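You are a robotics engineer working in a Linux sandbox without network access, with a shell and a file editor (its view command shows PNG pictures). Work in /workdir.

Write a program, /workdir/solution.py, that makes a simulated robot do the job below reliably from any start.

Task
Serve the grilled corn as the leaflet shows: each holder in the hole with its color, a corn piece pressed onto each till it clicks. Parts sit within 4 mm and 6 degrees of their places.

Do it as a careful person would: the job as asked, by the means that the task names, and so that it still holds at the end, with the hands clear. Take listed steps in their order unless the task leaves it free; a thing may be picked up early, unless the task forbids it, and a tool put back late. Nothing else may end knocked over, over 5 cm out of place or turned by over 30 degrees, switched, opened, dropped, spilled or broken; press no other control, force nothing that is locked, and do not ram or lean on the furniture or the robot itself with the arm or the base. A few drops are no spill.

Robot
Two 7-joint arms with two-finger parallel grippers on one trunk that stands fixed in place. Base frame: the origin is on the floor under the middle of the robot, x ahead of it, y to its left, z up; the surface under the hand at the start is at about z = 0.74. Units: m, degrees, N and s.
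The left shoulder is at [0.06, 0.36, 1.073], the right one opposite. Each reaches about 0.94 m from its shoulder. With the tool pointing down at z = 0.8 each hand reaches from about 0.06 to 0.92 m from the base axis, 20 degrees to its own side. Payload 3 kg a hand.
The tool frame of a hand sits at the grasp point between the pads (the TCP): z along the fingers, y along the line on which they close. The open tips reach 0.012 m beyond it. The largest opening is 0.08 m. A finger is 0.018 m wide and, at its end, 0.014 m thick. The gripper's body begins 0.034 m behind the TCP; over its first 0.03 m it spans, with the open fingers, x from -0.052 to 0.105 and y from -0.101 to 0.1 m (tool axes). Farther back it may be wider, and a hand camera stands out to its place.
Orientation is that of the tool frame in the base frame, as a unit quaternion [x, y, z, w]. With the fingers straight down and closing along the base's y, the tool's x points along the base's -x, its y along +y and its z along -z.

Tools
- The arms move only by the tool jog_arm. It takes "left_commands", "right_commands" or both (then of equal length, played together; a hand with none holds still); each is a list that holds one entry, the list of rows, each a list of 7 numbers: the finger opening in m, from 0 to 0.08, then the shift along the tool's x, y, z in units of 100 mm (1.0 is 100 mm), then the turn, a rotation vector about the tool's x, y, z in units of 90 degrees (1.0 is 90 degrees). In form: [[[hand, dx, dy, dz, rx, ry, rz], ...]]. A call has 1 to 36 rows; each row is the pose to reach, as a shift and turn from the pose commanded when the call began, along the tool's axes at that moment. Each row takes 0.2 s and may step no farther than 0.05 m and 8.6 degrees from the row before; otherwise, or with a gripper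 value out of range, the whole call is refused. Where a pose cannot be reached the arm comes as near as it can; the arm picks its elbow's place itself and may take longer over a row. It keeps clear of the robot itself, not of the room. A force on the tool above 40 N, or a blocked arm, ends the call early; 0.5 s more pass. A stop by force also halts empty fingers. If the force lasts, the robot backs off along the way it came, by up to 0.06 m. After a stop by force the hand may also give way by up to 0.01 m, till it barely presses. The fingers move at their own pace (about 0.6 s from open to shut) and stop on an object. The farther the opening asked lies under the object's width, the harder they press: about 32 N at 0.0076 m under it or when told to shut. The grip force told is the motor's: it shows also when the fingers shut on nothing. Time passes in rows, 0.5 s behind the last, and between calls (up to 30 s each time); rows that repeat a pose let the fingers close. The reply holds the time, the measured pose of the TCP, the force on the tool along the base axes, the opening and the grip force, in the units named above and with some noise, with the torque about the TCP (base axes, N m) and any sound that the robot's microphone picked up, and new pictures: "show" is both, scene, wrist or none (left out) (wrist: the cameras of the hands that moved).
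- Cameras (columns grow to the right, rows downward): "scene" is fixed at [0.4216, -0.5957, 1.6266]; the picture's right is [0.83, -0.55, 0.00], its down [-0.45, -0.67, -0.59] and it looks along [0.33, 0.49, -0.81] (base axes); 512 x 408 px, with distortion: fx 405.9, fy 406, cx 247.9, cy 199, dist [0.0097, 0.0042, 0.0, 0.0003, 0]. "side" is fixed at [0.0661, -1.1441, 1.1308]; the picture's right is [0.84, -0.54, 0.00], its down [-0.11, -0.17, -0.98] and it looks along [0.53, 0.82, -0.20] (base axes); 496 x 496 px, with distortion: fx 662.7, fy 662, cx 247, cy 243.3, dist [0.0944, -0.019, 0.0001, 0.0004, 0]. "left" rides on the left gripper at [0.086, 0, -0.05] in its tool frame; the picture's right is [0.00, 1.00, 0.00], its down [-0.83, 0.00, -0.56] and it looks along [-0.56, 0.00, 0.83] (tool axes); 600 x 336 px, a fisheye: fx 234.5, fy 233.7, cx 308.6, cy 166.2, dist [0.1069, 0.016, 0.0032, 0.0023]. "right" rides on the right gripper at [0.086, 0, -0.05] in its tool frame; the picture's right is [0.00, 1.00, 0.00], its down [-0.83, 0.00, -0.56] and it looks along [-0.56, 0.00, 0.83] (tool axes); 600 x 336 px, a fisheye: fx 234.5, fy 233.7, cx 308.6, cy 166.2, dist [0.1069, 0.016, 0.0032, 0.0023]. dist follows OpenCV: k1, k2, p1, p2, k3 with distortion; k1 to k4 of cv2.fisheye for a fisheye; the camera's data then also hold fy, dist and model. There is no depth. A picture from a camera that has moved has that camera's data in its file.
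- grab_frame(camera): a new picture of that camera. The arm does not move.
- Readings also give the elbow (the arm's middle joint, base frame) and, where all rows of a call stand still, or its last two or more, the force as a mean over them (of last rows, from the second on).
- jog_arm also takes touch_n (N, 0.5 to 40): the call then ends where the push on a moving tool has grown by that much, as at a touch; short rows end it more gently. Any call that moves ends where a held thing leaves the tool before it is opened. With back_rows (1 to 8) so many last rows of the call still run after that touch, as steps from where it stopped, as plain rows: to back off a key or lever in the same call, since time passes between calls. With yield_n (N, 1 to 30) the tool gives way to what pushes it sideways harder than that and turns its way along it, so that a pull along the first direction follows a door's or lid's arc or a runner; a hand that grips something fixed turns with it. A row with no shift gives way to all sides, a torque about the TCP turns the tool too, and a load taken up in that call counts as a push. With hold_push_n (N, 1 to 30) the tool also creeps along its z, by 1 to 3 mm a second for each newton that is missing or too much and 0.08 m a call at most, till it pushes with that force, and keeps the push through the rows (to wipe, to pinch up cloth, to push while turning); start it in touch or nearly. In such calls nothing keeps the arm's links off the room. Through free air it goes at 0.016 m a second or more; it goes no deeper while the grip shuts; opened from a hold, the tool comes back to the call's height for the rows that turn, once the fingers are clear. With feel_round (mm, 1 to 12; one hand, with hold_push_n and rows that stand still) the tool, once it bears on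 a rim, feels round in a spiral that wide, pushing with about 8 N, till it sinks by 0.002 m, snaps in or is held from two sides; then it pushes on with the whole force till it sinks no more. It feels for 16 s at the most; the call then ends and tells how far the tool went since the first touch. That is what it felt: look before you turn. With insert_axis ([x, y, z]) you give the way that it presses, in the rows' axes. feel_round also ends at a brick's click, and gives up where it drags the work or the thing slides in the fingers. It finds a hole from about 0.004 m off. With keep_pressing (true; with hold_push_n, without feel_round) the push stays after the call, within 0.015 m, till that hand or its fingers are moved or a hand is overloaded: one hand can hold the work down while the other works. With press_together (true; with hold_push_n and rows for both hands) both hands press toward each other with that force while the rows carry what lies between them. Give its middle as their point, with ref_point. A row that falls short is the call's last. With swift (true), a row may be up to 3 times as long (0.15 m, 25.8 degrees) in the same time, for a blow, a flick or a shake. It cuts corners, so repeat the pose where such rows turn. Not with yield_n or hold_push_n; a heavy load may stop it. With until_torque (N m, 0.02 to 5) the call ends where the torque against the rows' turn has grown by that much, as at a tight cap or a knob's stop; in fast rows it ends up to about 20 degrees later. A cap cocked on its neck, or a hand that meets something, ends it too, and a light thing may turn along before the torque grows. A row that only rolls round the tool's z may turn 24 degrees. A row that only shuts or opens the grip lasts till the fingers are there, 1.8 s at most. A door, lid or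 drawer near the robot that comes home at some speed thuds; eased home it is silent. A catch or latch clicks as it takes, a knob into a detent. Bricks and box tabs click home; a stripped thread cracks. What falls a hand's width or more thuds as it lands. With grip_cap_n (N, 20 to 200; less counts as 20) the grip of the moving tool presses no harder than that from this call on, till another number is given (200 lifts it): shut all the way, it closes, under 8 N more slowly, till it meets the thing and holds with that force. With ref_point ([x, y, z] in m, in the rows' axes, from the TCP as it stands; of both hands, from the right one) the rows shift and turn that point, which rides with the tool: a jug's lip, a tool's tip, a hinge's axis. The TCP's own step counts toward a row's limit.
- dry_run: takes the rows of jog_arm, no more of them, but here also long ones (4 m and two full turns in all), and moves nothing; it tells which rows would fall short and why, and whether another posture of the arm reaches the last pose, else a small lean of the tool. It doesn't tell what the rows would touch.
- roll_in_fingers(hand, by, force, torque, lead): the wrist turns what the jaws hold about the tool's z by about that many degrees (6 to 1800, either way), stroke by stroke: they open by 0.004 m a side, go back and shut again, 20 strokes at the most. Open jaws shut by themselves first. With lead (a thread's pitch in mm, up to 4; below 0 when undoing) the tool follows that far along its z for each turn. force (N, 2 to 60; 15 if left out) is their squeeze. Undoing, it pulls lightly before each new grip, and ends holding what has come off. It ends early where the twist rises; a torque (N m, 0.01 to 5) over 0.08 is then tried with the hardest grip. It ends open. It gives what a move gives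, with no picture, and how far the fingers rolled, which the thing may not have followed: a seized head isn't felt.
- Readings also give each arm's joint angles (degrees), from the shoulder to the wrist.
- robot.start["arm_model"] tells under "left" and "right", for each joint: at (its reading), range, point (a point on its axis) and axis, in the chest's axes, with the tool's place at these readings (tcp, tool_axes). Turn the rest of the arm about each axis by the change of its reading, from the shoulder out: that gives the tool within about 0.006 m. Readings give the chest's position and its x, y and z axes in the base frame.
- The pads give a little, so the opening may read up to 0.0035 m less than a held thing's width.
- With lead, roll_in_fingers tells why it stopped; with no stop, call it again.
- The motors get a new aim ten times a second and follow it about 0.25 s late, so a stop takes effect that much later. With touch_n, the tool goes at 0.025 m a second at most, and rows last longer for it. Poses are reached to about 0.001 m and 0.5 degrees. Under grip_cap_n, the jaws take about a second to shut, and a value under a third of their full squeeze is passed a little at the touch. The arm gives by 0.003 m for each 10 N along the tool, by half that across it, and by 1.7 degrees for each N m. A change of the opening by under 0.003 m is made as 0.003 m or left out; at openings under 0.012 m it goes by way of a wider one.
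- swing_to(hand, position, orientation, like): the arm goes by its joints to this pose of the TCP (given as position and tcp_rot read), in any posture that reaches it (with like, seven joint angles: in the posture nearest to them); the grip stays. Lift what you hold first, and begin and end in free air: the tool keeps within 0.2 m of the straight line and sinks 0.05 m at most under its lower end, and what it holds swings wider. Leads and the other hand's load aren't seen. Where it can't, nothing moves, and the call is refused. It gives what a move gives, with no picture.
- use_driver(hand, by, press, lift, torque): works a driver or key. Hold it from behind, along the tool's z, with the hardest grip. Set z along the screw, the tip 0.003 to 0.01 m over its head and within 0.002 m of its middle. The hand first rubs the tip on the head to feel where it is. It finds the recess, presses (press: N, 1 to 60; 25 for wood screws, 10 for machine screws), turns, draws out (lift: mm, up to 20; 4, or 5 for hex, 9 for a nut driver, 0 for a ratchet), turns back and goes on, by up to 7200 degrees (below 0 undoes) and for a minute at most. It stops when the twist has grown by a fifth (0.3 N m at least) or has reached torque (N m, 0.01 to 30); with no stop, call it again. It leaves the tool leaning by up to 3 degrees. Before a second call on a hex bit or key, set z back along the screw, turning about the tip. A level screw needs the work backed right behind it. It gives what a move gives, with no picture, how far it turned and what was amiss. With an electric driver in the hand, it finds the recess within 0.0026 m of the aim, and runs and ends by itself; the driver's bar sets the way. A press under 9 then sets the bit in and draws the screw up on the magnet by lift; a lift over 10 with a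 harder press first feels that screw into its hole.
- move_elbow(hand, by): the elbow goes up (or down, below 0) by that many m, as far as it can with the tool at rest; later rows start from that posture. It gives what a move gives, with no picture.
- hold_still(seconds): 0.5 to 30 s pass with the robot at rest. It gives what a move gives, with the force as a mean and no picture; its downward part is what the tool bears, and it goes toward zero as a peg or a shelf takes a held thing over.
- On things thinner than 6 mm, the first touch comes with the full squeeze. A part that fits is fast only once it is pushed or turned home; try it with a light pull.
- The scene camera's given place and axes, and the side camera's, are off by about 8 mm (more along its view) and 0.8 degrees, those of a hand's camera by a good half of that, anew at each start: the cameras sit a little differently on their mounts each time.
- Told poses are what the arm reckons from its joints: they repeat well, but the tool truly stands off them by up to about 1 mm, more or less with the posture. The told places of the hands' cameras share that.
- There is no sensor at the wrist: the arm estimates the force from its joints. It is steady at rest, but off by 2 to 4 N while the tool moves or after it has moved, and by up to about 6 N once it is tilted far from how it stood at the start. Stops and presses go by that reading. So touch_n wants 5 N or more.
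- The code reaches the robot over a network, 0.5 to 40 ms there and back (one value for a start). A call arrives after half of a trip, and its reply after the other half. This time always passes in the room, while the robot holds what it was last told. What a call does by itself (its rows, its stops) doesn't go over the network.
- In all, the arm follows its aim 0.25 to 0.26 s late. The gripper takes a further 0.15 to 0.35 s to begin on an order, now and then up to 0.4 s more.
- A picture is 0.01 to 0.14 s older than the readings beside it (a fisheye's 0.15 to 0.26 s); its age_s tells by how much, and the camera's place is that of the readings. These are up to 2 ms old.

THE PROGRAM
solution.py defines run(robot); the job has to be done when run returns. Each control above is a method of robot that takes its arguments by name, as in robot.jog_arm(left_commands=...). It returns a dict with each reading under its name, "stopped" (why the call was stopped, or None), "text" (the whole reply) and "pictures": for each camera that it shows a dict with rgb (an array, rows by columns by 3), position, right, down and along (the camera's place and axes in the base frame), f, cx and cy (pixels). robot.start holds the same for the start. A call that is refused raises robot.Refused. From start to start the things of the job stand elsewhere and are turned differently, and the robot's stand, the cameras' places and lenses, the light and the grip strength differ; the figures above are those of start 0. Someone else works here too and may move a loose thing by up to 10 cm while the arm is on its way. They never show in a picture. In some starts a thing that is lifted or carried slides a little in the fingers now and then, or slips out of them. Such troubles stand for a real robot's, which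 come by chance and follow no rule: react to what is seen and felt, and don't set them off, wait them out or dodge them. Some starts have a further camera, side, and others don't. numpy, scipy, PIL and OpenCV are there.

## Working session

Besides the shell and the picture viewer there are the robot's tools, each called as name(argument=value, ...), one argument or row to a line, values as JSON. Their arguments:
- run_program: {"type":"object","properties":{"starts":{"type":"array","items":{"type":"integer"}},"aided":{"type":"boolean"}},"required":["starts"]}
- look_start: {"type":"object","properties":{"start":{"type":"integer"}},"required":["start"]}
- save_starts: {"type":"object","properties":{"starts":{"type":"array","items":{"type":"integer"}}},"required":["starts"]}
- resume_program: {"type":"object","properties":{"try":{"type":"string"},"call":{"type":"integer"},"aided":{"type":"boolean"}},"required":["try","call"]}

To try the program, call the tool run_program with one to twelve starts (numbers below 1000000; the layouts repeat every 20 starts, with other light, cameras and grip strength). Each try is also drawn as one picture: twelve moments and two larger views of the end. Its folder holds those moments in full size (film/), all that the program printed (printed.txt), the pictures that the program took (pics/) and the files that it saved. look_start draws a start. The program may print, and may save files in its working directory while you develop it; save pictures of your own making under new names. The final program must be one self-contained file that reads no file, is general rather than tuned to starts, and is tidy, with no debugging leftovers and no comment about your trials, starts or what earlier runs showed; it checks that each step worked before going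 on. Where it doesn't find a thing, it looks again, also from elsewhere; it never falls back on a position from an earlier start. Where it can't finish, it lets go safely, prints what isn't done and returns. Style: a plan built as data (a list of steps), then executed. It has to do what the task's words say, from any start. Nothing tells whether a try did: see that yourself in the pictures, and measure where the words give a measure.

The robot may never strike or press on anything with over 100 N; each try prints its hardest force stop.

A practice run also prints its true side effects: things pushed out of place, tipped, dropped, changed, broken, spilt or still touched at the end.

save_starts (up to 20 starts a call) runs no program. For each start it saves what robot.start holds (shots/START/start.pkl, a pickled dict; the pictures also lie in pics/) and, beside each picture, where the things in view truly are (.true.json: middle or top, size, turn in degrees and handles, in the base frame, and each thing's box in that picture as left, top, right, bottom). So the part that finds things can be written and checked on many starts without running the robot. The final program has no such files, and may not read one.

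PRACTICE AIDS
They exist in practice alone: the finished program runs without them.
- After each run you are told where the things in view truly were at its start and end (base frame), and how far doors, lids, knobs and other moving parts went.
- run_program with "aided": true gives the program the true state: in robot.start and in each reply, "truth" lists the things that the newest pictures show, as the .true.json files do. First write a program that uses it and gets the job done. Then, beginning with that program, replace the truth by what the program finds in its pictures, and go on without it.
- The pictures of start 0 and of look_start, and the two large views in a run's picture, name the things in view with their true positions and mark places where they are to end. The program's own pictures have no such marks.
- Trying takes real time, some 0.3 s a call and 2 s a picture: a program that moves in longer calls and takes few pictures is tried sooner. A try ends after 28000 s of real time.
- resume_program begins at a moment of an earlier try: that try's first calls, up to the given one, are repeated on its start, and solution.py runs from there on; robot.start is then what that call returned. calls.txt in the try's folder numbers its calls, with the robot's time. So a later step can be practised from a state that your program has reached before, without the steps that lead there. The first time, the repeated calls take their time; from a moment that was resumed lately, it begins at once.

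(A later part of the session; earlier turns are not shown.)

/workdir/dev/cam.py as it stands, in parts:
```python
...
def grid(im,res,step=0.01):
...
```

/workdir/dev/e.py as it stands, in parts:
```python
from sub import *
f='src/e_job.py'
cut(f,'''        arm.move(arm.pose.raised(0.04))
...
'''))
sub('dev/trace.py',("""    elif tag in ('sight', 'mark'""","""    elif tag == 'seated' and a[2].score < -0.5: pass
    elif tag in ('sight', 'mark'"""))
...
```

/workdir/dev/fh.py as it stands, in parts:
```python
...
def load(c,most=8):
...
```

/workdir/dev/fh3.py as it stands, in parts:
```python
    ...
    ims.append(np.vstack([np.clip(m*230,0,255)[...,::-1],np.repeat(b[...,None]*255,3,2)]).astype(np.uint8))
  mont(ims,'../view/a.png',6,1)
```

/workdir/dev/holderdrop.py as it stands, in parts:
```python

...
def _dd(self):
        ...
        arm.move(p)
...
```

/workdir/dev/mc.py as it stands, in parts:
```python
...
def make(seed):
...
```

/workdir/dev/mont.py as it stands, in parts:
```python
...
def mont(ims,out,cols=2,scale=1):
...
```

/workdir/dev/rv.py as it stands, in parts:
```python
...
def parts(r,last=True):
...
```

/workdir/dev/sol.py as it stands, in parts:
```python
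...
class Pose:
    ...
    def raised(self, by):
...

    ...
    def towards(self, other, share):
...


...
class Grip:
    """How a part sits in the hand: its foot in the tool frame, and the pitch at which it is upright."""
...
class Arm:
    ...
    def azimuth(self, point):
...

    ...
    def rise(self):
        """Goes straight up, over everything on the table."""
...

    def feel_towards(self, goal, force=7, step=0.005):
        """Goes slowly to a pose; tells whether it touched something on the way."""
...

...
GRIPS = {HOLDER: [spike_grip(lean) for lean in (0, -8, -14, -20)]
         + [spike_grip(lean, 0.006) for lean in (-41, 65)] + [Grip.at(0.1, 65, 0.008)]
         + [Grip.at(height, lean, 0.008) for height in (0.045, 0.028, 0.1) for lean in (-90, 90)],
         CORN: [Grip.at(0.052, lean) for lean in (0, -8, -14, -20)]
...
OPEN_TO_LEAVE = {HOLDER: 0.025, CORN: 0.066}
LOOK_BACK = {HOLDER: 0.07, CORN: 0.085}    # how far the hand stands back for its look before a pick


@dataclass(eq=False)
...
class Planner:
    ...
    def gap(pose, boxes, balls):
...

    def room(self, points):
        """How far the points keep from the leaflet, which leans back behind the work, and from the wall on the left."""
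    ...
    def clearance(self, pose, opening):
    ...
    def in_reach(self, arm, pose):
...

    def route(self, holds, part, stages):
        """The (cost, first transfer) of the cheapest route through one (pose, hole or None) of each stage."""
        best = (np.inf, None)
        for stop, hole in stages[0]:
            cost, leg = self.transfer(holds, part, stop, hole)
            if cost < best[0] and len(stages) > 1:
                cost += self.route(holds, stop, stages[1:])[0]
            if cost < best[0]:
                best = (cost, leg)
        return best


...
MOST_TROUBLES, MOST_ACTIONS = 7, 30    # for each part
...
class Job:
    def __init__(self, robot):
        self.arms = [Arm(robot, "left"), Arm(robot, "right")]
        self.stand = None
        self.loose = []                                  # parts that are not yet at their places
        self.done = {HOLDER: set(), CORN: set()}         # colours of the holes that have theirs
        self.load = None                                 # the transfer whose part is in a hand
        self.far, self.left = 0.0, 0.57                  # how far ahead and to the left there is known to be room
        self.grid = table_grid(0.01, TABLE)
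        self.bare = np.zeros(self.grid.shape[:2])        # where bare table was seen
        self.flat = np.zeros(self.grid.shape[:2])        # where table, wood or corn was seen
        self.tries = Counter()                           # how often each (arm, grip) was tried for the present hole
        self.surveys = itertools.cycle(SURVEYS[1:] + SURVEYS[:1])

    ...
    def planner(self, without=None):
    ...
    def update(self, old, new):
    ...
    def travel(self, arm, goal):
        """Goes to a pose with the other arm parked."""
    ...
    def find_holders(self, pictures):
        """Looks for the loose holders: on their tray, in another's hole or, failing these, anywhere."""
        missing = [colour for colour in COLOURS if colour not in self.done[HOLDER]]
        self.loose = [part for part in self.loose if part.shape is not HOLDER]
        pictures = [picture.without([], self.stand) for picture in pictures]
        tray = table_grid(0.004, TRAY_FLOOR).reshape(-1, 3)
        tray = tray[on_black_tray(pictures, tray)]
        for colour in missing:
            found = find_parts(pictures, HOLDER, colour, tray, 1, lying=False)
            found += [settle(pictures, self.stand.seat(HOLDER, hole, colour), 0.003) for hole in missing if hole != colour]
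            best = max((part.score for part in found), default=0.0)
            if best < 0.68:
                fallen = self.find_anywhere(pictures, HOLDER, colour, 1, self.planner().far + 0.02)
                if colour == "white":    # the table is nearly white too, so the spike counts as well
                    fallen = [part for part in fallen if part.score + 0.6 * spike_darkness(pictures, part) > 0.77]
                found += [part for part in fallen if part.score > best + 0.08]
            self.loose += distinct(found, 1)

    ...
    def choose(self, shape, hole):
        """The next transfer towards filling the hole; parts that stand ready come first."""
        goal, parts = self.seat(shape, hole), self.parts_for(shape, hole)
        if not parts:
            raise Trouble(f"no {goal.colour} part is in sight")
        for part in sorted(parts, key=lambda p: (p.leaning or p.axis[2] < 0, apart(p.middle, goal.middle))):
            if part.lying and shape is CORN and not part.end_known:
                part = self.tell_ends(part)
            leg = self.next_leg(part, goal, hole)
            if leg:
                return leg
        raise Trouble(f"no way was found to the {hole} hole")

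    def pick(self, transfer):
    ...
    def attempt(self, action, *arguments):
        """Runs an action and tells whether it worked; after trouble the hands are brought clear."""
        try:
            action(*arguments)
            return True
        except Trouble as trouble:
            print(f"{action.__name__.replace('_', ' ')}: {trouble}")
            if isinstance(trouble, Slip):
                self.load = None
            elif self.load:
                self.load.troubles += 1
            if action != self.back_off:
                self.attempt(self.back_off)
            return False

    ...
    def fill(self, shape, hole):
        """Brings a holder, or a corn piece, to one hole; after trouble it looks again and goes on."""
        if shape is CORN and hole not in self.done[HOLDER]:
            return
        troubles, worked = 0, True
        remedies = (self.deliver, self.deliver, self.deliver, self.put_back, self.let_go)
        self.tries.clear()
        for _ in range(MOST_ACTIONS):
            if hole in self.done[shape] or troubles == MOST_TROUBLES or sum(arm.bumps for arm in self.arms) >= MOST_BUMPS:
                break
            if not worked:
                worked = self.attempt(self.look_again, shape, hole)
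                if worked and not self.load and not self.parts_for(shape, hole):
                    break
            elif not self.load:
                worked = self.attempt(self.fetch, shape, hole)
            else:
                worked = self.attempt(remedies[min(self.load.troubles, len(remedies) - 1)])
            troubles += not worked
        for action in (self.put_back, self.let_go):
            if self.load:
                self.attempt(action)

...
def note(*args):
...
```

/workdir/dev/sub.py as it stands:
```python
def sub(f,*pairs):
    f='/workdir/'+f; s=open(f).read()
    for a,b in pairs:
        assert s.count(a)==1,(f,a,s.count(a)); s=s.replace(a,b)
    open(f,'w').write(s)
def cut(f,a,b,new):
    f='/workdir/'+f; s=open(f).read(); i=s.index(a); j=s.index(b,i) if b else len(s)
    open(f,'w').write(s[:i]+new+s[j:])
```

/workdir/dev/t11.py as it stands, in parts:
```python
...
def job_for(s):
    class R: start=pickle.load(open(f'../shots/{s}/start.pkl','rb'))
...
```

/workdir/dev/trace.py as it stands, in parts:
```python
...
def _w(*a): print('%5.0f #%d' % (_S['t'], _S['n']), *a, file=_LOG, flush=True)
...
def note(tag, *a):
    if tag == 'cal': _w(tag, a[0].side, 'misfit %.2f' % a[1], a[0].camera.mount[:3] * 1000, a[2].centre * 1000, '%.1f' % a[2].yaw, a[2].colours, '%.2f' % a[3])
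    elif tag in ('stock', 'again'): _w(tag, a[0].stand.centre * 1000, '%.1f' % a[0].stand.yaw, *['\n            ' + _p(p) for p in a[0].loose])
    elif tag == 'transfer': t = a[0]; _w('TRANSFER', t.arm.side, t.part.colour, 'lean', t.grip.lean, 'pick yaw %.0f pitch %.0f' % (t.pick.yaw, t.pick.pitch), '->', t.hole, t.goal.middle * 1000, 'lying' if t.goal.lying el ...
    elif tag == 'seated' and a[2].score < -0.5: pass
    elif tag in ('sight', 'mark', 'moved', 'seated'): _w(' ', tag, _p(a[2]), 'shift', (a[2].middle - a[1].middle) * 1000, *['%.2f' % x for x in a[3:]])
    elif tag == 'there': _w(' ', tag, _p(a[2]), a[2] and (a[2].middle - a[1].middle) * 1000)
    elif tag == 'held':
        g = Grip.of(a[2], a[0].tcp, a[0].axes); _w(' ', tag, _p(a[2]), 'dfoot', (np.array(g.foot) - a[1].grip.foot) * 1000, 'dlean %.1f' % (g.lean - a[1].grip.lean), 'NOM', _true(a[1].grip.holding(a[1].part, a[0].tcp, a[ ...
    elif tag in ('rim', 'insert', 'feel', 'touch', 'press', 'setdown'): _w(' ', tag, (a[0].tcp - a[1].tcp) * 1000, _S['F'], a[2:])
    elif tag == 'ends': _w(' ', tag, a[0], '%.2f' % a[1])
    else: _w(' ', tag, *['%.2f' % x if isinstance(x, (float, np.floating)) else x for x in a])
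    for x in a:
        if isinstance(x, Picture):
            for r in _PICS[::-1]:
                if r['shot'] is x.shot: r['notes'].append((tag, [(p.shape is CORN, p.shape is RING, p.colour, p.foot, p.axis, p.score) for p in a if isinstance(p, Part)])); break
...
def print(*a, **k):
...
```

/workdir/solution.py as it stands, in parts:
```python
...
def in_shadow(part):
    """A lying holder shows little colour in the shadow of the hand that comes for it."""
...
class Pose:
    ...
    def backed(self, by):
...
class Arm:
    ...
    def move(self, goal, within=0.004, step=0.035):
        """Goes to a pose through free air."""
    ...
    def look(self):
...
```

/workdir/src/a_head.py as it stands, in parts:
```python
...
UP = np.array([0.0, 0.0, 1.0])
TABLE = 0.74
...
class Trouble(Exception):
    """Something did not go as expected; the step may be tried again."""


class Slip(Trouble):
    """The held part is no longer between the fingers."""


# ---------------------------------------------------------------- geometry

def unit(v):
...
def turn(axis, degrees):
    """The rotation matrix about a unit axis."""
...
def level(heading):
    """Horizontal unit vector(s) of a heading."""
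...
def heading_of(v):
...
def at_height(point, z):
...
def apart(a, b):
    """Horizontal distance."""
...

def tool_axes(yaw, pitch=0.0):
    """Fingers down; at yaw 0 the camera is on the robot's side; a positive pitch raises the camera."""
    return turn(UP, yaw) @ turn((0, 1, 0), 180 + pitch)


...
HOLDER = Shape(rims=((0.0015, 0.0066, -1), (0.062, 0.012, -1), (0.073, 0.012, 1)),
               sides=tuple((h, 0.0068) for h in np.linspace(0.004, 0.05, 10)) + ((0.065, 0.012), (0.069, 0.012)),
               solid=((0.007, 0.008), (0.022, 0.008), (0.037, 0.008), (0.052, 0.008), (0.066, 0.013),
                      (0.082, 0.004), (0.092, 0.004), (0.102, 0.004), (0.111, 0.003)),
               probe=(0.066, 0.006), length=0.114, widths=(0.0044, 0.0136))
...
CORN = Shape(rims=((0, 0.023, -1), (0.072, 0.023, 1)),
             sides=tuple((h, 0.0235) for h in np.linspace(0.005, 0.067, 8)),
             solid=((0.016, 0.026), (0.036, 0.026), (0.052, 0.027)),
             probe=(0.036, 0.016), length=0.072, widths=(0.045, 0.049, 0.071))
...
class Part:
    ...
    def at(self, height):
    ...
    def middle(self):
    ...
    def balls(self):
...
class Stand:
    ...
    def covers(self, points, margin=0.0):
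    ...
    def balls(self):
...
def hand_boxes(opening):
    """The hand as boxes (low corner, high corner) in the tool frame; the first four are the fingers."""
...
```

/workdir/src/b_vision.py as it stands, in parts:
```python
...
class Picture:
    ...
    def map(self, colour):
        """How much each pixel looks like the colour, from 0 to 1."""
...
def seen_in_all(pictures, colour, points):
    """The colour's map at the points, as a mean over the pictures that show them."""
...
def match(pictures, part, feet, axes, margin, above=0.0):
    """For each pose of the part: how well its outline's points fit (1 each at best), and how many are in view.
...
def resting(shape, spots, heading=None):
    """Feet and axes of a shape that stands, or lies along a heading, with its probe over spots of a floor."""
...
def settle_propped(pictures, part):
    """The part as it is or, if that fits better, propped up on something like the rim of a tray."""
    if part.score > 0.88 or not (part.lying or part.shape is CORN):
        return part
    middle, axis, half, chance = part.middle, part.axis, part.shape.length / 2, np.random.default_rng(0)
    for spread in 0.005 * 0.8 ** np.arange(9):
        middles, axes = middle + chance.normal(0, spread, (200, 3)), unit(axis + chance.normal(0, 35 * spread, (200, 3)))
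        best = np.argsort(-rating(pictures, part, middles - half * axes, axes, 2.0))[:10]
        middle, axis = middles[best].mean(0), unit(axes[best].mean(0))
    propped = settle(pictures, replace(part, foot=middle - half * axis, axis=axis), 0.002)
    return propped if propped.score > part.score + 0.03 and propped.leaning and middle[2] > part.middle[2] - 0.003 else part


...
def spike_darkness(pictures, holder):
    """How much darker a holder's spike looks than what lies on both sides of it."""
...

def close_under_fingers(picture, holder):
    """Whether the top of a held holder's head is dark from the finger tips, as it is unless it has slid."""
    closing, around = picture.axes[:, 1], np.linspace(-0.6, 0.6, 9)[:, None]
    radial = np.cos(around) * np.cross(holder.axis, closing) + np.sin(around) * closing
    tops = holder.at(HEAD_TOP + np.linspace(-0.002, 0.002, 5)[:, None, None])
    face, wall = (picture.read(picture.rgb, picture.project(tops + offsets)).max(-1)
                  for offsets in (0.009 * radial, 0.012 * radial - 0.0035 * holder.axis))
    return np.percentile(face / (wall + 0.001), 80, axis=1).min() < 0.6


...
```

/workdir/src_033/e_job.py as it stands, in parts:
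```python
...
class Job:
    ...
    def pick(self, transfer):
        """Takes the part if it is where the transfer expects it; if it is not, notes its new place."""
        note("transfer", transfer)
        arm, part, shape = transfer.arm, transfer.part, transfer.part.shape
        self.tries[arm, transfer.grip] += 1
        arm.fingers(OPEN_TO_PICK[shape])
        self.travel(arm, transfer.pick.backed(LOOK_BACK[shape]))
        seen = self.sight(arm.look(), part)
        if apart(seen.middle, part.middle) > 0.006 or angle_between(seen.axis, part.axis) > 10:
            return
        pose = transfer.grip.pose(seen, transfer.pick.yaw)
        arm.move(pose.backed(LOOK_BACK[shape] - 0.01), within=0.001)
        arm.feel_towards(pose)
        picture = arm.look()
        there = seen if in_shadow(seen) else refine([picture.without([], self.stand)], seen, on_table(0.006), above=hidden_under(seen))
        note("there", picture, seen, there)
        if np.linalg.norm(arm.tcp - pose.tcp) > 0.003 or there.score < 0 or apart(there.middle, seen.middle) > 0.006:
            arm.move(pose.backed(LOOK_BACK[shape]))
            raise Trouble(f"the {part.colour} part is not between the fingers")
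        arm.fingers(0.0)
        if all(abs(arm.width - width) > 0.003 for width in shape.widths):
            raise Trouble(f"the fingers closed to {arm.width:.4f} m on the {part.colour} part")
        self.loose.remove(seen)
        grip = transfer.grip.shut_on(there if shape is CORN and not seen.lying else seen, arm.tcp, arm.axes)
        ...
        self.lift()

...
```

```bash
cd /workdir/dev; python3 - <<'EOF'
from sub import *
sub('src/a_head.py',
('''    """Something did not go as expected; the step may be tried again."""
''','''    """Something did not go as expected; the step may be tried again."""
    weight = 1


class NoWay(Trouble):
    """No move was found for the part as it lies; another look will seldom change that."""
    weight = 3
'''),
('''def tool_axes(yaw''','''def gap_between(balls, others):
    """The least distance between two sets of balls (x, y, z, radius)."""
    return np.min(np.linalg.norm(balls[:, None, :3] - others[:, :3], axis=-1) - balls[:, 3:] - others[:, 3])


def tool_axes(yaw'''))
sub('src/b_vision.py',
('if part.score > 0.88 or not (part.lying or part.shape is CORN):','if part.score > 0.88 or part.colour == "white" or not (part.lying or part.shape is CORN):'),
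('''def close_under_fingers(''','''def stands_out(pictures, holder):
    """Whether a white holder is more than a patch of the pale table: by its light back if it lies, else by its spike."""
    if holder.lying:
        back = holder.at(np.linspace(0.008, 0.068, 7)[:, None]) + 0.004 * UP
        return holder.score > 0.63 and seen_in_all(pictures, "bright", back).min() > 0.55
    return holder.score + 0.6 * spike_darkness(pictures, holder) > 0.77


def close_under_fingers('''))
sub('src/d_plan.py',
('''[Grip.at(0.1, 65, 0.008)]
         + [Grip.at(height, lean, 0.008) for height in (0.045, 0.028, 0.1) for lean in (-90, 90)],''',
'''[Grip.at(0.1, 65, 0.006)]
         + [Grip.at(height, lean, short) for height, short in ((0.045, 0.008), (0.028, 0.008), (0.1, 0.004)) for lean in (-90, 90)],'''),
('''    def route(self, holds''','''    def push(self, arms, part, uneven):
        """The (arm, start, end) of a push with shut fingers that gives a lying part more room, or None."""
        body, fingers, options = part.balls(), hand_boxes(0.0)[:4], []
        low = np.concatenate([self.balls, uneven[np.linalg.norm(uneven[:, :3] - part.middle, axis=1) < 0.2]])
        tall = self.balls[self.balls[:, 2] > part.middle[2] + 0.015]
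        for way in level(heading_of(part.axis) + np.arange(0, 360, 30)):
            pushed = [body + [*way * PUSH * share, 0] for share in (0.3, 0.6, 0.9, 1.2)]
            if min(gap_between(each, low) for each in pushed) < min(gap_between(body, low), 0) - 0.002:
                continue
            gain = min(gap_between(pushed[-1][2:3], tall), self.room(pushed[-1]), 0.15) - 0.01 * way[0]
            for arm, turned, height, aside in itertools.product(arms, range(-180, 180, 20), (0.04, 0.015, 0.065), (0, -0.007, 0.007)):
                touch = at_height(part.at(height) + aside * np.cross(UP, way), body[0, 2] + 0.009)
                starts = (Pose(touch - back * way, arm.azimuth(touch) + turned) for back in np.arange(0.025, 0.11, 0.01))
                start = next((pose for pose in starts if self.gap(pose, fingers, body) > 0.004), None)
                cost = abs(turned) / 9000 + abs(height - 0.04) / 3 + abs(aside) + apart(arm.shoulder, touch) / 20 - gain
                if start:
                    options.append((cost, arm, start, replace(start, tcp=touch + (PUSH - 0.02) * way)))
        for _, arm, start, end in sorted(options, key=lambda option: option[0]):
            poses = [start.towards(end, share) for share in np.linspace(0, 1, 5)]
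            if (all(self.clearance(pose, 0.0) > 0.003 and self.gap(pose, fingers, low) > 0 for pose in poses)
                    and all(self.in_reach(arm, pose) for pose in (start.raised(0.12), start, end))):
                return arm, start, end
        return None

    def route(self, holds'''),
('''# how far the hand stands back for its look before a pick
''','''# how far the hand stands back for its look before a pick
PUSH = 0.07    # how far a holder that no grip can reach is pushed
'''))
sub('src/e_job.py',
('''                if colour == "white":    # the table is nearly white too, so the spike counts as well
                    fallen = [part for part in fallen if part.score + 0.6 * spike_darkness(pictures, part) > 0.77]
                found += [part for part in fallen if part.score > best + 0.08]
''','''                found += [part for part in fallen if part.score > best + 0.08 and (colour != "white" or stands_out(pictures, part))]
'''),
('''        raise Trouble(f"no way was found to the {hole} hole")
''','''        if shape is HOLDER and parts[0].lying and self.nudge(parts[0]):
            raise Trouble(f"the {hole} holder lay where no grip reaches it, and was pushed aside")
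        raise NoWay(f"no way was found to the {hole} hole")

    def nudge(self, part):
        """Pushes a lying part over bare table to where it has more room; tells whether such a push was found."""
        uneven = np.insert(self.grid[self.bare < 0.5] + 0.005 * UP, 3, 0.004, axis=1)
        push = self.planner(part).push(self.arms, part, uneven)
        note("push", push)
        if push:
            arm, start, end = push
            arm.fingers(0.0)
            self.travel(arm, start.raised(0.05))
            if not arm.feel_towards(start, force=6):
                arm.feel_towards(end, force=6)
            arm.rise()
        return bool(push)
'''),
('''        self.surveys = itertools''','''        self.troubles = 0                                # and the weight of the troubles on the way
        self.surveys = itertools'''),
('''            if isinstance(trouble, Slip):''','''            self.troubles += trouble.weight
            if isinstance(trouble, Slip):'''),
('troubles, worked = 0, True','self.troubles, worked = 0, True'),
('or troubles == MOST_TROUBLES','or self.troubles >= MOST_TROUBLES'),
('''            troubles += not worked
''',''))
sub('dev/trace.py',("    elif tag == 'ends'","    elif tag == 'push': _w('PUSH', a[0] and (a[0][0].side, a[0][1].tcp * 1000, a[0][2].tcp * 1000, round(a[0][1].yaw)))\n    elif tag == 'ends'"))
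EOF
cat > mc3.py <<'EOF'
from mc import *
import sol
def nudge(self,part):
    t0=time.time()
    uneven = np.insert(self.grid[self.bare < 0.5] + 0.005 * UP, 3, 0.004, axis=1)
    pl=self.planner(part); push = pl.push(self.arms, part, uneven); self.log+=' P%s(%.0fs)'%('' if push else 'none',time.time()-t0)
    if push:
        way=unit(push[2].tcp-push[1].tcp); rng=self.rng; low=np.concatenate([pl.balls,uneven])
        for k in range(60):
            c=part.at(.066)+way*PUSH*rng.uniform(.4,1.1); z=part.at(.066)[2]-.012
            if z>.78 and not self.stand.covers(c): z=TABLE
            q=Part(HOLDER,part.colour,*resting(HOLDER,at_height(c,z),heading_of(part.axis)+rng.normal(0,30*(1-k/60))),.9)
            if gap_between(q.balls(),low)>min(gap_between(part.balls(),low),0)-.003: break
        self.update(part,q)
    return bool(push)
sol.Job.nudge=nudge
def play(job,h):
    for _ in range(8):
        try: t=job.choose(HOLDER,h)
        except NoWay: return False
        except Trouble: continue
        job.log+=' %s%d'%(t.arm.side[0],t.grip.lean); job.loose.remove(t.part)
        if t.hole==h: job.done[HOLDER].add(h); return True
        job.loose.append(t.goal)
def case(seed):
    job,part,holes,k=make(seed); h=holes[k]; hd=heading_of(part.axis); t0=time.time(); job.log=''; job.rng=np.random.default_rng(seed)
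    loc=(part.middle-job.stand.centre)@turn(UP,job.stand.yaw); gap=np.hypot(max(abs(loc[0])-.155,0),max(abs(loc[1])-.06,0))
    ok=play(job,h)
    if not ok:
        for g in holes[k+1:]: t11.play(job,HOLDER,g)
        job.log+=' //'; ok=play(job,h)
    return seed,'k%d %s hd%.0f gap%.0f rel%.0f'%(k,(part.middle*1e3).round(),hd,gap*1e3,(hd-job.stand.yaw+90)%180-90),job.log,bool(ok),time.time()-t0
if __name__=='__main__':
    a,b=map(int,sys.argv[1:3]); R=[]
    with Pool(2) as p:
        for r in p.imap(case,range(a,b)):
            R.append(r)
            if 'P' in r[2]: print(*r[:4],'%.0fs'%r[4],flush=True)
    print('ok',sum(r[3] for r in R),'of',len(R),'time',np.percentile([r[4] for r in R],[50,90,100]))
EOF
OMP_NUM_THREADS=1 python3 mc3.py 0 100
```

```text
1 k2 [603. 113. 751.] hd163 gap44 rel-6  P(2s) l90 r65 l0 True 15s
5 k3 [695. 141. 751.] hd138 gap30 rel-6  Pnone(2s) // Pnone(2s) False 4s
7 k4 [743. 244. 755.] hd109 gap251 rel-83  P(2s) P(2s) l65 r0 True 7s
11 k0 [762. 139. 751.] hd-26 gap51 rel-42  Pnone(1s) // l-90 l65 l0 True 12s
12 k3 [567. 101. 751.] hd1 gap44 rel20  P(1s) l65 l0 True 2s
14 k0 [653.  81. 751.] hd-163 gap47 rel43  P(1s) l90 l65 r0 True 11s
15 k4 [581.  14. 751.] hd53 gap14 rel-9  Pnone(1s) // Pnone(1s) False 3s
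20 k4 [703. 102. 751.] hd26 gap27 rel-29  P(1s) l65 r0 True 3s
27 k0 [639. 175. 755.] hd157 gap200 rel-35  Pnone(1s) // r-41 r0 True 6s
29 k4 [657.  30. 751.] hd7 gap39 rel-40  P(1s) r-90 l65 r0 True 18s
32 k4 [552. 112. 751.] hd-10 gap50 rel9  P(1s) l65 l0 True 2s
34 k0 [737.  -2. 751.] hd-32 gap8 rel-6  Pnone(1s) // Pnone(1s) False 3s
36 k1 [688. 170. 751.] hd-176 gap122 rel6  Pnone(1s) // l90 l65 r0 True 10s
38 k1 [736. 298. 755.] hd14 gap139 rel-23  Pnone(2s) // l-90 l65 l0 True 16s
40 k2 [710. 155. 751.] hd-28 gap55 rel-83  Pnone(1s) // l-90 r65 l0 True 15s
42 k0 [692. 227. 751.] hd-9 gap157 rel-20  Pnone(2s) // l-90 l65 l0 True 17s
43 k2 [663. 346. 755.] hd81 gap160 rel4  Pnone(3s) // l65 l0 True 5s
50 k3 [690.  27. 798.] hd-127 gap0 rel-45  Pnone(3s) // Pnone(3s) False 7s
51 k1 [747. 229. 755.] hd78 gap142 rel62  Pnone(2s) // l90 r65 r0 True 15s
52 k4 [551.  89. 751.] hd-11 gap28 rel8  P(1s) P(1s) r-90 l65 l0 True 17s
56 k1 [669.  77. 751.] hd-6 gap28 rel-4  P(2s) Pnone(2s) // Pnone(2s) False 7s
57 k0 [795.  74. 751.] hd56 gap32 rel-31  Pnone(2s) // Pnone(2s) False 5s
58 k2 [743. 196. 751.] hd-168 gap39 rel-25  Pnone(2s) // Pnone(3s) False 5s
60 k0 [814.  -2. 751.] hd-116 gap3 rel9  Pnone(4s) // Pnone(4s) False 9s
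65 k0 [729. 269. 755.] hd-20 gap154 rel16  Pnone(2s) // l-90 r65 r0 True 23s
69 k0 [737.  54. 751.] hd-26 gap35 rel-73  Pnone(2s) // P(2s) l-90 r65 r0 True 21s
72 k4 [588. 105. 751.] hd-33 gap55 rel-14  P(1s) P(1s) l-90 r65 l0 True 14s
77 k0 [ 763. -110.  751.] hd-87 gap9 rel6  Pnone(2s) // Pnone(2s) False 4s
79 k0 [675. 227. 751.] hd15 gap93 rel4  P(1s) l65 l0 True 4s
81 k0 [644. 314. 755.] hd-179 gap249 rel12  Pnone(2s) // l90 l65 r0 True 20s
84 k3 [ 608. -110.  751.] hd-126 gap48 rel39  P(1s) r90 l65 r0 True 21s
93 k4 [645. 105. 751.] hd20 gap62 rel16  P(1s) l65 r0 True 4s
94 k0 [713.  80. 751.] hd180 gap71 rel26  P(1s) l90 l65 r0 True 16s
97 k0 [733. 213. 755.] hd-21 gap126 rel72  Pnone(2s) // l-90 r65 r0 True 19s
99 k4 [574. 194. 751.] hd-155 gap79 rel14  P(1s) r65 r0 True 4s
ok 91 of 100 time [ 8.32 16.39 23.24]
```

```bash
cd /workdir/dev; cat > mc4.py <<'EOF'
from mc import *
ims=[]
for seed in map(int,sys.argv[1:]):
    job,part,holes,k=make(seed); pl=job.planner(part)
    uneven = np.insert(job.grid[job.bare < 0.5] + 0.005 * UP, 3, 0.004, axis=1); push=pl.push(job.arms,part,uneven)
    im=np.full((400,400,3),255,np.uint8); c=part.middle; px=lambda q:(int(200-(q[1]-c[1])*1000),int(200-(q[0]-c[0])*1000))
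    for B,col in ((uneven,(200,200,200)),(pl.balls,(90,90,160)),(pl.balls[pl.balls[:,2]>.8],(0,0,0)),(part.balls(),(0,160,0))):
        for b in B: cv2.circle(im,px(b),int(b[3]*1000),col,-1)
    cv2.line(im,px([pl.far,-1]),px([pl.far,1]),(255,0,0),1); cv2.putText(im,str(seed),(5,20),0,.7,(0,0,255),2)
    if push: cv2.arrowedLine(im,px(push[1].tcp),px(push[2].tcp),(0,0,255),2)
    ims.append(im)
mont(ims,'../view/a.png',3,1)
EOF
python3 mc4.py 5 15 34 50 56 57 58 60 77; grep -h -o "corn leaflet middle \[[^]]*\]" -r ../runs/*/printed.txt 2>/dev/null | sort | uniq -c | head; python3 - <<'EOF'
import glob,json,numpy as np
for s in range(20):
    T={}
    for f in glob.glob(f'/workdir/shots/{s}/pics/*.true.json'):
        J=json.load(open(f)); J=J if isinstance(J,list) else J.get('things',J)
        for t in J: T[(t['name'],tuple(t['centre']))]=t
    T=list(T.values()); L=[t for t in T if 'leaflet' in t['name']]
    import t11
    j=t11.job_for(s); print(s,'far %.3f'%j.planner().far,[(t['centre'],t.get('size'),t.get('tilt')) for t in L])
EOF
```

```text
0 far 0.841 []
1 far 0.796 [([0.913, 0.08, 0.873], [0.42, 0.193, 0.265], 0)]
2 far 0.784 []
3 far 0.780 []
4 far 0.848 []
5 far 0.870 []
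6 far 0.756 []
7 far 0.772 []
8 far 0.769 [([0.908, -0.079, 0.873], [0.42, 0.193, 0.265], 0)]
9 far 0.823 []
10 far 0.781 []
11 far 0.828 []
12 far 0.778 []
13 far 0.829 []
14 far 0.792 [([0.912, -0.027, 0.873], [0.42, 0.193, 0.265], 0)]
15 far 0.783 []
16 far 0.774 [([0.913, -0.02, 0.873], [0.42, 0.193, 0.265], 0)]
17 far 0.827 []
18 far 0.833 []
19 far 0.785 []
```

View /workdir/view/a.png

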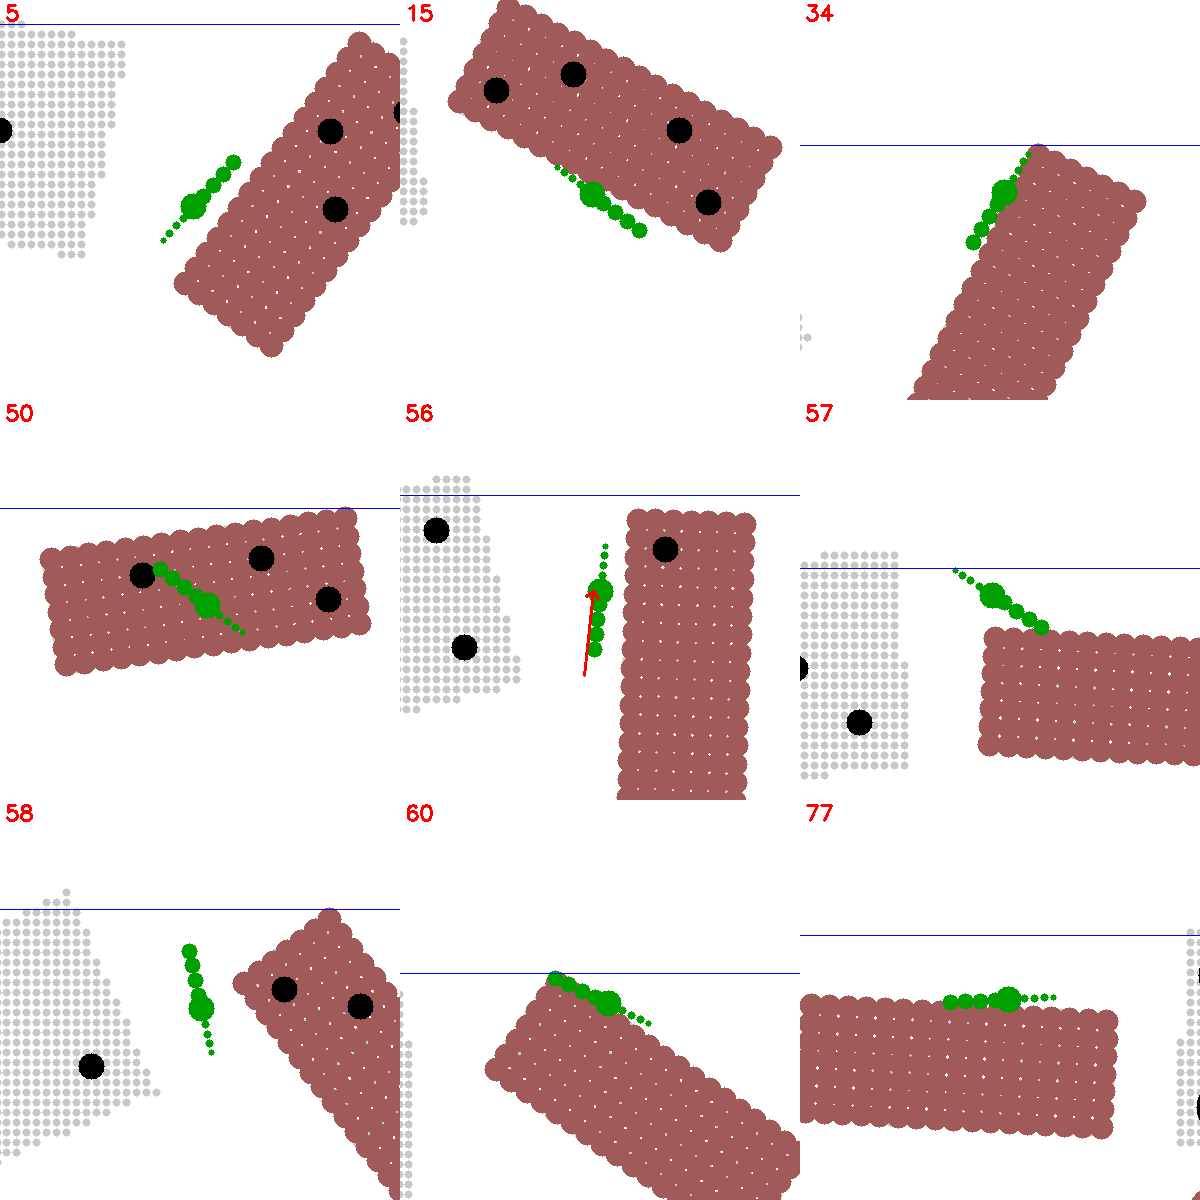

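```bash
cd /workdir/dev; python3 - <<'EOF'
from sub import *
cut('src/d_plan.py','    def push(self','    def route(self','''    def strokes(self, part, low):
        """Strokes (cost, start, end) of a finger tip that give a lying part more room; `low` is what is in its way."""
        body, tall = part.balls(), self.balls[self.balls[:, 2] > part.middle[2] + 0.015]
        for way in level(heading_of(part.axis) + np.arange(0, 360, 15)):
            pushed = [body + [*way * PUSH * share, 0] for share in (0.4, 0.8, 1.2)]
            if (min(gap_between(each, low) for each in pushed) > min(gap_between(body, low), 0) - 0.01
                    and self.room(pushed[-1]) > min(self.room(body) - 0.02, 0.12)):
                gain = min(gap_between(pushed[-1][2:3], tall), 0.15) - 0.03 * way[0]
                for height, aside in itertools.product((0.015, 0.04, 0.065), (0, -0.01, 0.01)):
                    touch = at_height(part.at(height) + aside * np.cross(UP, way), body[0, 2] + 0.01)
                    starts = (touch - back * way for back in np.arange(0.025, 0.15, 0.005))
                    start = next(point for point in starts if gap_between(np.array([[*point, 0.02]]), body) > 0)
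                    yield abs(height - 0.04) / 3 + abs(aside) - gain, start, touch + (PUSH - 0.02) * way

    def push(self, arms, part, uneven):
        """The (arm, start, end) of the best push with shut fingers that keeps off uneven ground, or None."""
        low = np.concatenate([self.balls, uneven[np.linalg.norm(uneven[:, :3] - part.middle, axis=1) < 0.2]])
        for _, first, last in sorted(self.strokes(part, low), key=lambda stroke: stroke[0]):
            if gap_between(np.insert(np.linspace(first, last, 9), 3, 0.008, axis=1), low) < 0:
                continue
            for pitch, turned, arm in itertools.product((0, -20, 20), sorted(range(-180, 180, 15), key=abs), arms):
                poses = [Pose(point, arm.azimuth(first) + turned, pitch) for point in np.linspace(first, last, 5)]
                if (all(self.clearance(pose, 0.0) > 0.001 and self.gap(pose, hand_boxes(0.0), low) > 0 for pose in poses)
                        and all(self.in_reach(arm, pose) for pose in (poses[0], poses[-1], poses[0].raised(0.12)))):
                    return arm, poses[0], poses[-1]
        return None

''')
EOF
OMP_NUM_THREADS=1 python3 mc3.py 0 100 | grep -E "False|ok|\([1-9][0-9]s"
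```

```text
Still running in the background as job /tmp/bash_jobs.1000/687de53cb295 (pid 12140).
```

```bash
cat /tmp/bash_jobs.1000/687de53cb295/stdout /tmp/bash_jobs.1000/687de53cb295/stderr | cut -c1-150
```

```text
11 k0 [762. 139. 751.] hd-26 gap51 rel-42  Pnone(10s) // l-90 l65 l0 True 24s
34 k0 [737.  -2. 751.] hd-32 gap8 rel-6  Pnone(2s) // Pnone(2s) False 5s
36 k1 [688. 170. 751.] hd-176 gap122 rel6  Pnone(13s) // l90 l65 r0 True 27s
40 k2 [710. 155. 751.] hd-28 gap55 rel-83  Pnone(22s) // l-90 r65 l0 True 42s
42 k0 [692. 227. 751.] hd-9 gap157 rel-20  Pnone(13s) // l-90 l65 l0 True 32s
57 k0 [795.  74. 751.] hd56 gap32 rel-31  Pnone(7s) // Pnone(6s) False 15s
58 k2 [743. 196. 751.] hd-168 gap39 rel-25  Pnone(10s) // P(0s) l90 r65 r0 True 26s
60 k0 [814.  -2. 751.] hd-116 gap3 rel9  Pnone(2s) // Pnone(2s) False 5s
77 k0 [ 763. -110.  751.] hd-87 gap9 rel6  Pnone(2s) // Pnone(2s) False 6s
ok 96 of 100 time [13.01 26.67 42.04]
```

```bash
cd /workdir/runs; python3 - <<'EOF'
import glob,re
n=0
for f in sorted(glob.glob('0[2-3]*/joints.txt')):
    last={}
    for l in open(f):
        m=re.match(r'(\d+) (\w) .*y(-?\d+) p(-?\d+)',l)
        if not m: continue
        s,y,p=m[2],int(m[3]),int(m[4])
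        if s in last and abs(y-last[s][0])>80 and max(abs(p),abs(last[s][1]))>40: print(f[:-11],m[1],last[s],(y,p),l[l.index('p'):].strip()[4:50]); n+=1
        last[s]=(y,p)
print(n)
EOF
cd ../dev; python3 ul.py 032_start321 list 60 175 | tail -40
```

```text
020_start51 283 (-155, 65) (-50, 0) 43 34  8 87 -5 60  4] [ 23  18 129]
020_start61 263 (-131, 30) (-212, 49) [ 35  45  24  86 -90  27 -90] [ 27  17 124]
020_start61 274 (-211, 49) (-85, -41)  [ 18  48  39 108   4   1 -50] [ 31  22 124]
020_start62 266 (-64, 49) (76, -37)  [   6   -5    9  146   64   37 -113] [ 11 -34
020_start63 270 (-17, -26) (-124, 65) [ 54  37  15  91 -58 102 -39] [ 19  14 128]
020_start63 282 (-124, 65) (-18, 9)  23  -3 -22 108  -4  83 -16] [ 13  36 139]
020_start65 313 (-45, 49) (77, -41)  [  12    1   16  134   65   32 -101] [ 14 -32
020_start67 294 (-1, 49) (83, -41)  [  38  -13  -42  150   47   47 -122] [  9 -41
020_start69 273 (-61, 49) (63, -41)  [   0   -9   -6  150   64   42 -119] [  9 -37
021_start13 313 (92, -25) (11, 65) [ 28  50 -23  80  10 118 -11] [ 33 -25 122]
021_start16 443 (106, -21) (5, 66) [ 10  36   6  95   8 114  10] [ 30 -31 128]
021_start19 405 (90, -41) (0, 0) [-22   0   4 102   0  78 -17] [ 14 -39 139]
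021_start19 522 (-81, 49) (22, -41)  [  1  24  18 114 -38   4  30] [ 26 -33 133]
021_start4 410 (-78, 49) (67, -34)  [   9  -11  -13  152   51   39 -112] [  8 -38
021_start7 741 (179, -25) (25, 41) [ -5  13  19 118 -11  90  -6] [ 21 -35 136]
021_start8 347 (-135, 49) (-52, -41)  [ 53  28  -1 114   6  -3  -5] [ 19  18 131]
028_start103 279 (-17, -23) (-155, 65) [ 59  38   7  91 -74  76 -54] [ 19  14 127]
028_start103 291 (-155, 65) (-39, 16) [ 22   3 -11 104  -7  88 -26] [ 15  34 138]
028_start104 381 (89, -25) (-19, 65) [ -3  41  -6  94  12 110   5] [ 33 -38 126]
028_start107 330 (-2, 49) (79, -41)  [  -1    3   -7  149   65   47 -140] [ 16 -37
028_start111 287 (-155, 65) (-50, 0) [43 34  9 87 -6 59  3] [ 23  18 129]
033_start3 634 (144, 65) (42, 19) [ 29  -2 -20 110 -11  87 -31] [ 13 -35 139]
033_start3 745 (-90, -20) (-8, 65) [  1  30   8  98  -2 117   3] [ 29  34 131]
033_start4 328 (134, -20) (31, 65) [ 41  51 -16  62   7 133  -7] [ 30 -18 121]
033_start5 115 (-41, -21) (-148, 65) [ 63  39  -7  92 -67  70 -53] [ 19  13 127]
033_start5 127 (-148, 65) (-30, 13) [ 27   3 -22 103  -4  86 -24] [ 16  35 139]
26
61l 621,439,834 y7 p-8; 65l 622,438,873 y7 p-8; 73r 584,22,1019 y-23 p0; 76r 602,-38,1021 y56 p0; 79r 679,-440,1020 y0 p0; 81r 659,-139,1030 y0 p9; 83r 500,-220,1031 y0 p14; 87l 679,440,1020 y0 p0; 89l 660,139,1030 y0 p10; 92l 501,219,1031 y0 p14; 100r 584,186,822 y-6 p-20; 103r 608,185,757 y-8 p-20; 107r 608,185,796 y-8 p-20; 112r 741,-43,931 y-215 p64; 120r 584,22,1020 y-23 p0; 124r 603,-39,1020 y56 p0; 128r 741,-42,931 y-215 p64; 132r 584,22,1020 y-23 p0; 136r 602,-39,1021 y55 p0; 139r 608,185,802 y-8 p-20; 152r 585,189,822 y-8 p-20; 155r 609,187,756 y-8 p-20; 159r 609,186,796 y-8 p-20; 165r 741,-43,930 y-215 p64; 171r 584,22,1021 y-23 p0; 174r 603,-38,1021 y55 p0
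```

```bash
cd /workdir/dev; python3 - <<'EOF'
from sub import *
sub('src/e_job.py',
('''        arm.feel_towards(pose)
        picture = arm.look()
''','''        if arm.feel_towards(pose) and in_shadow(seen) and arm.tcp[2] < pose.tcp[2] + 0.009:    # a finger is on a tray's rim
            pose = arm.pose.backed(0.001)
            arm.move(pose, within=0.001)
        picture = arm.look()
'''))
EOF
cd ..; cat src/*.py dev/trace.py dev/holderdrop.py > solution.py
```

```text
(no output)
```

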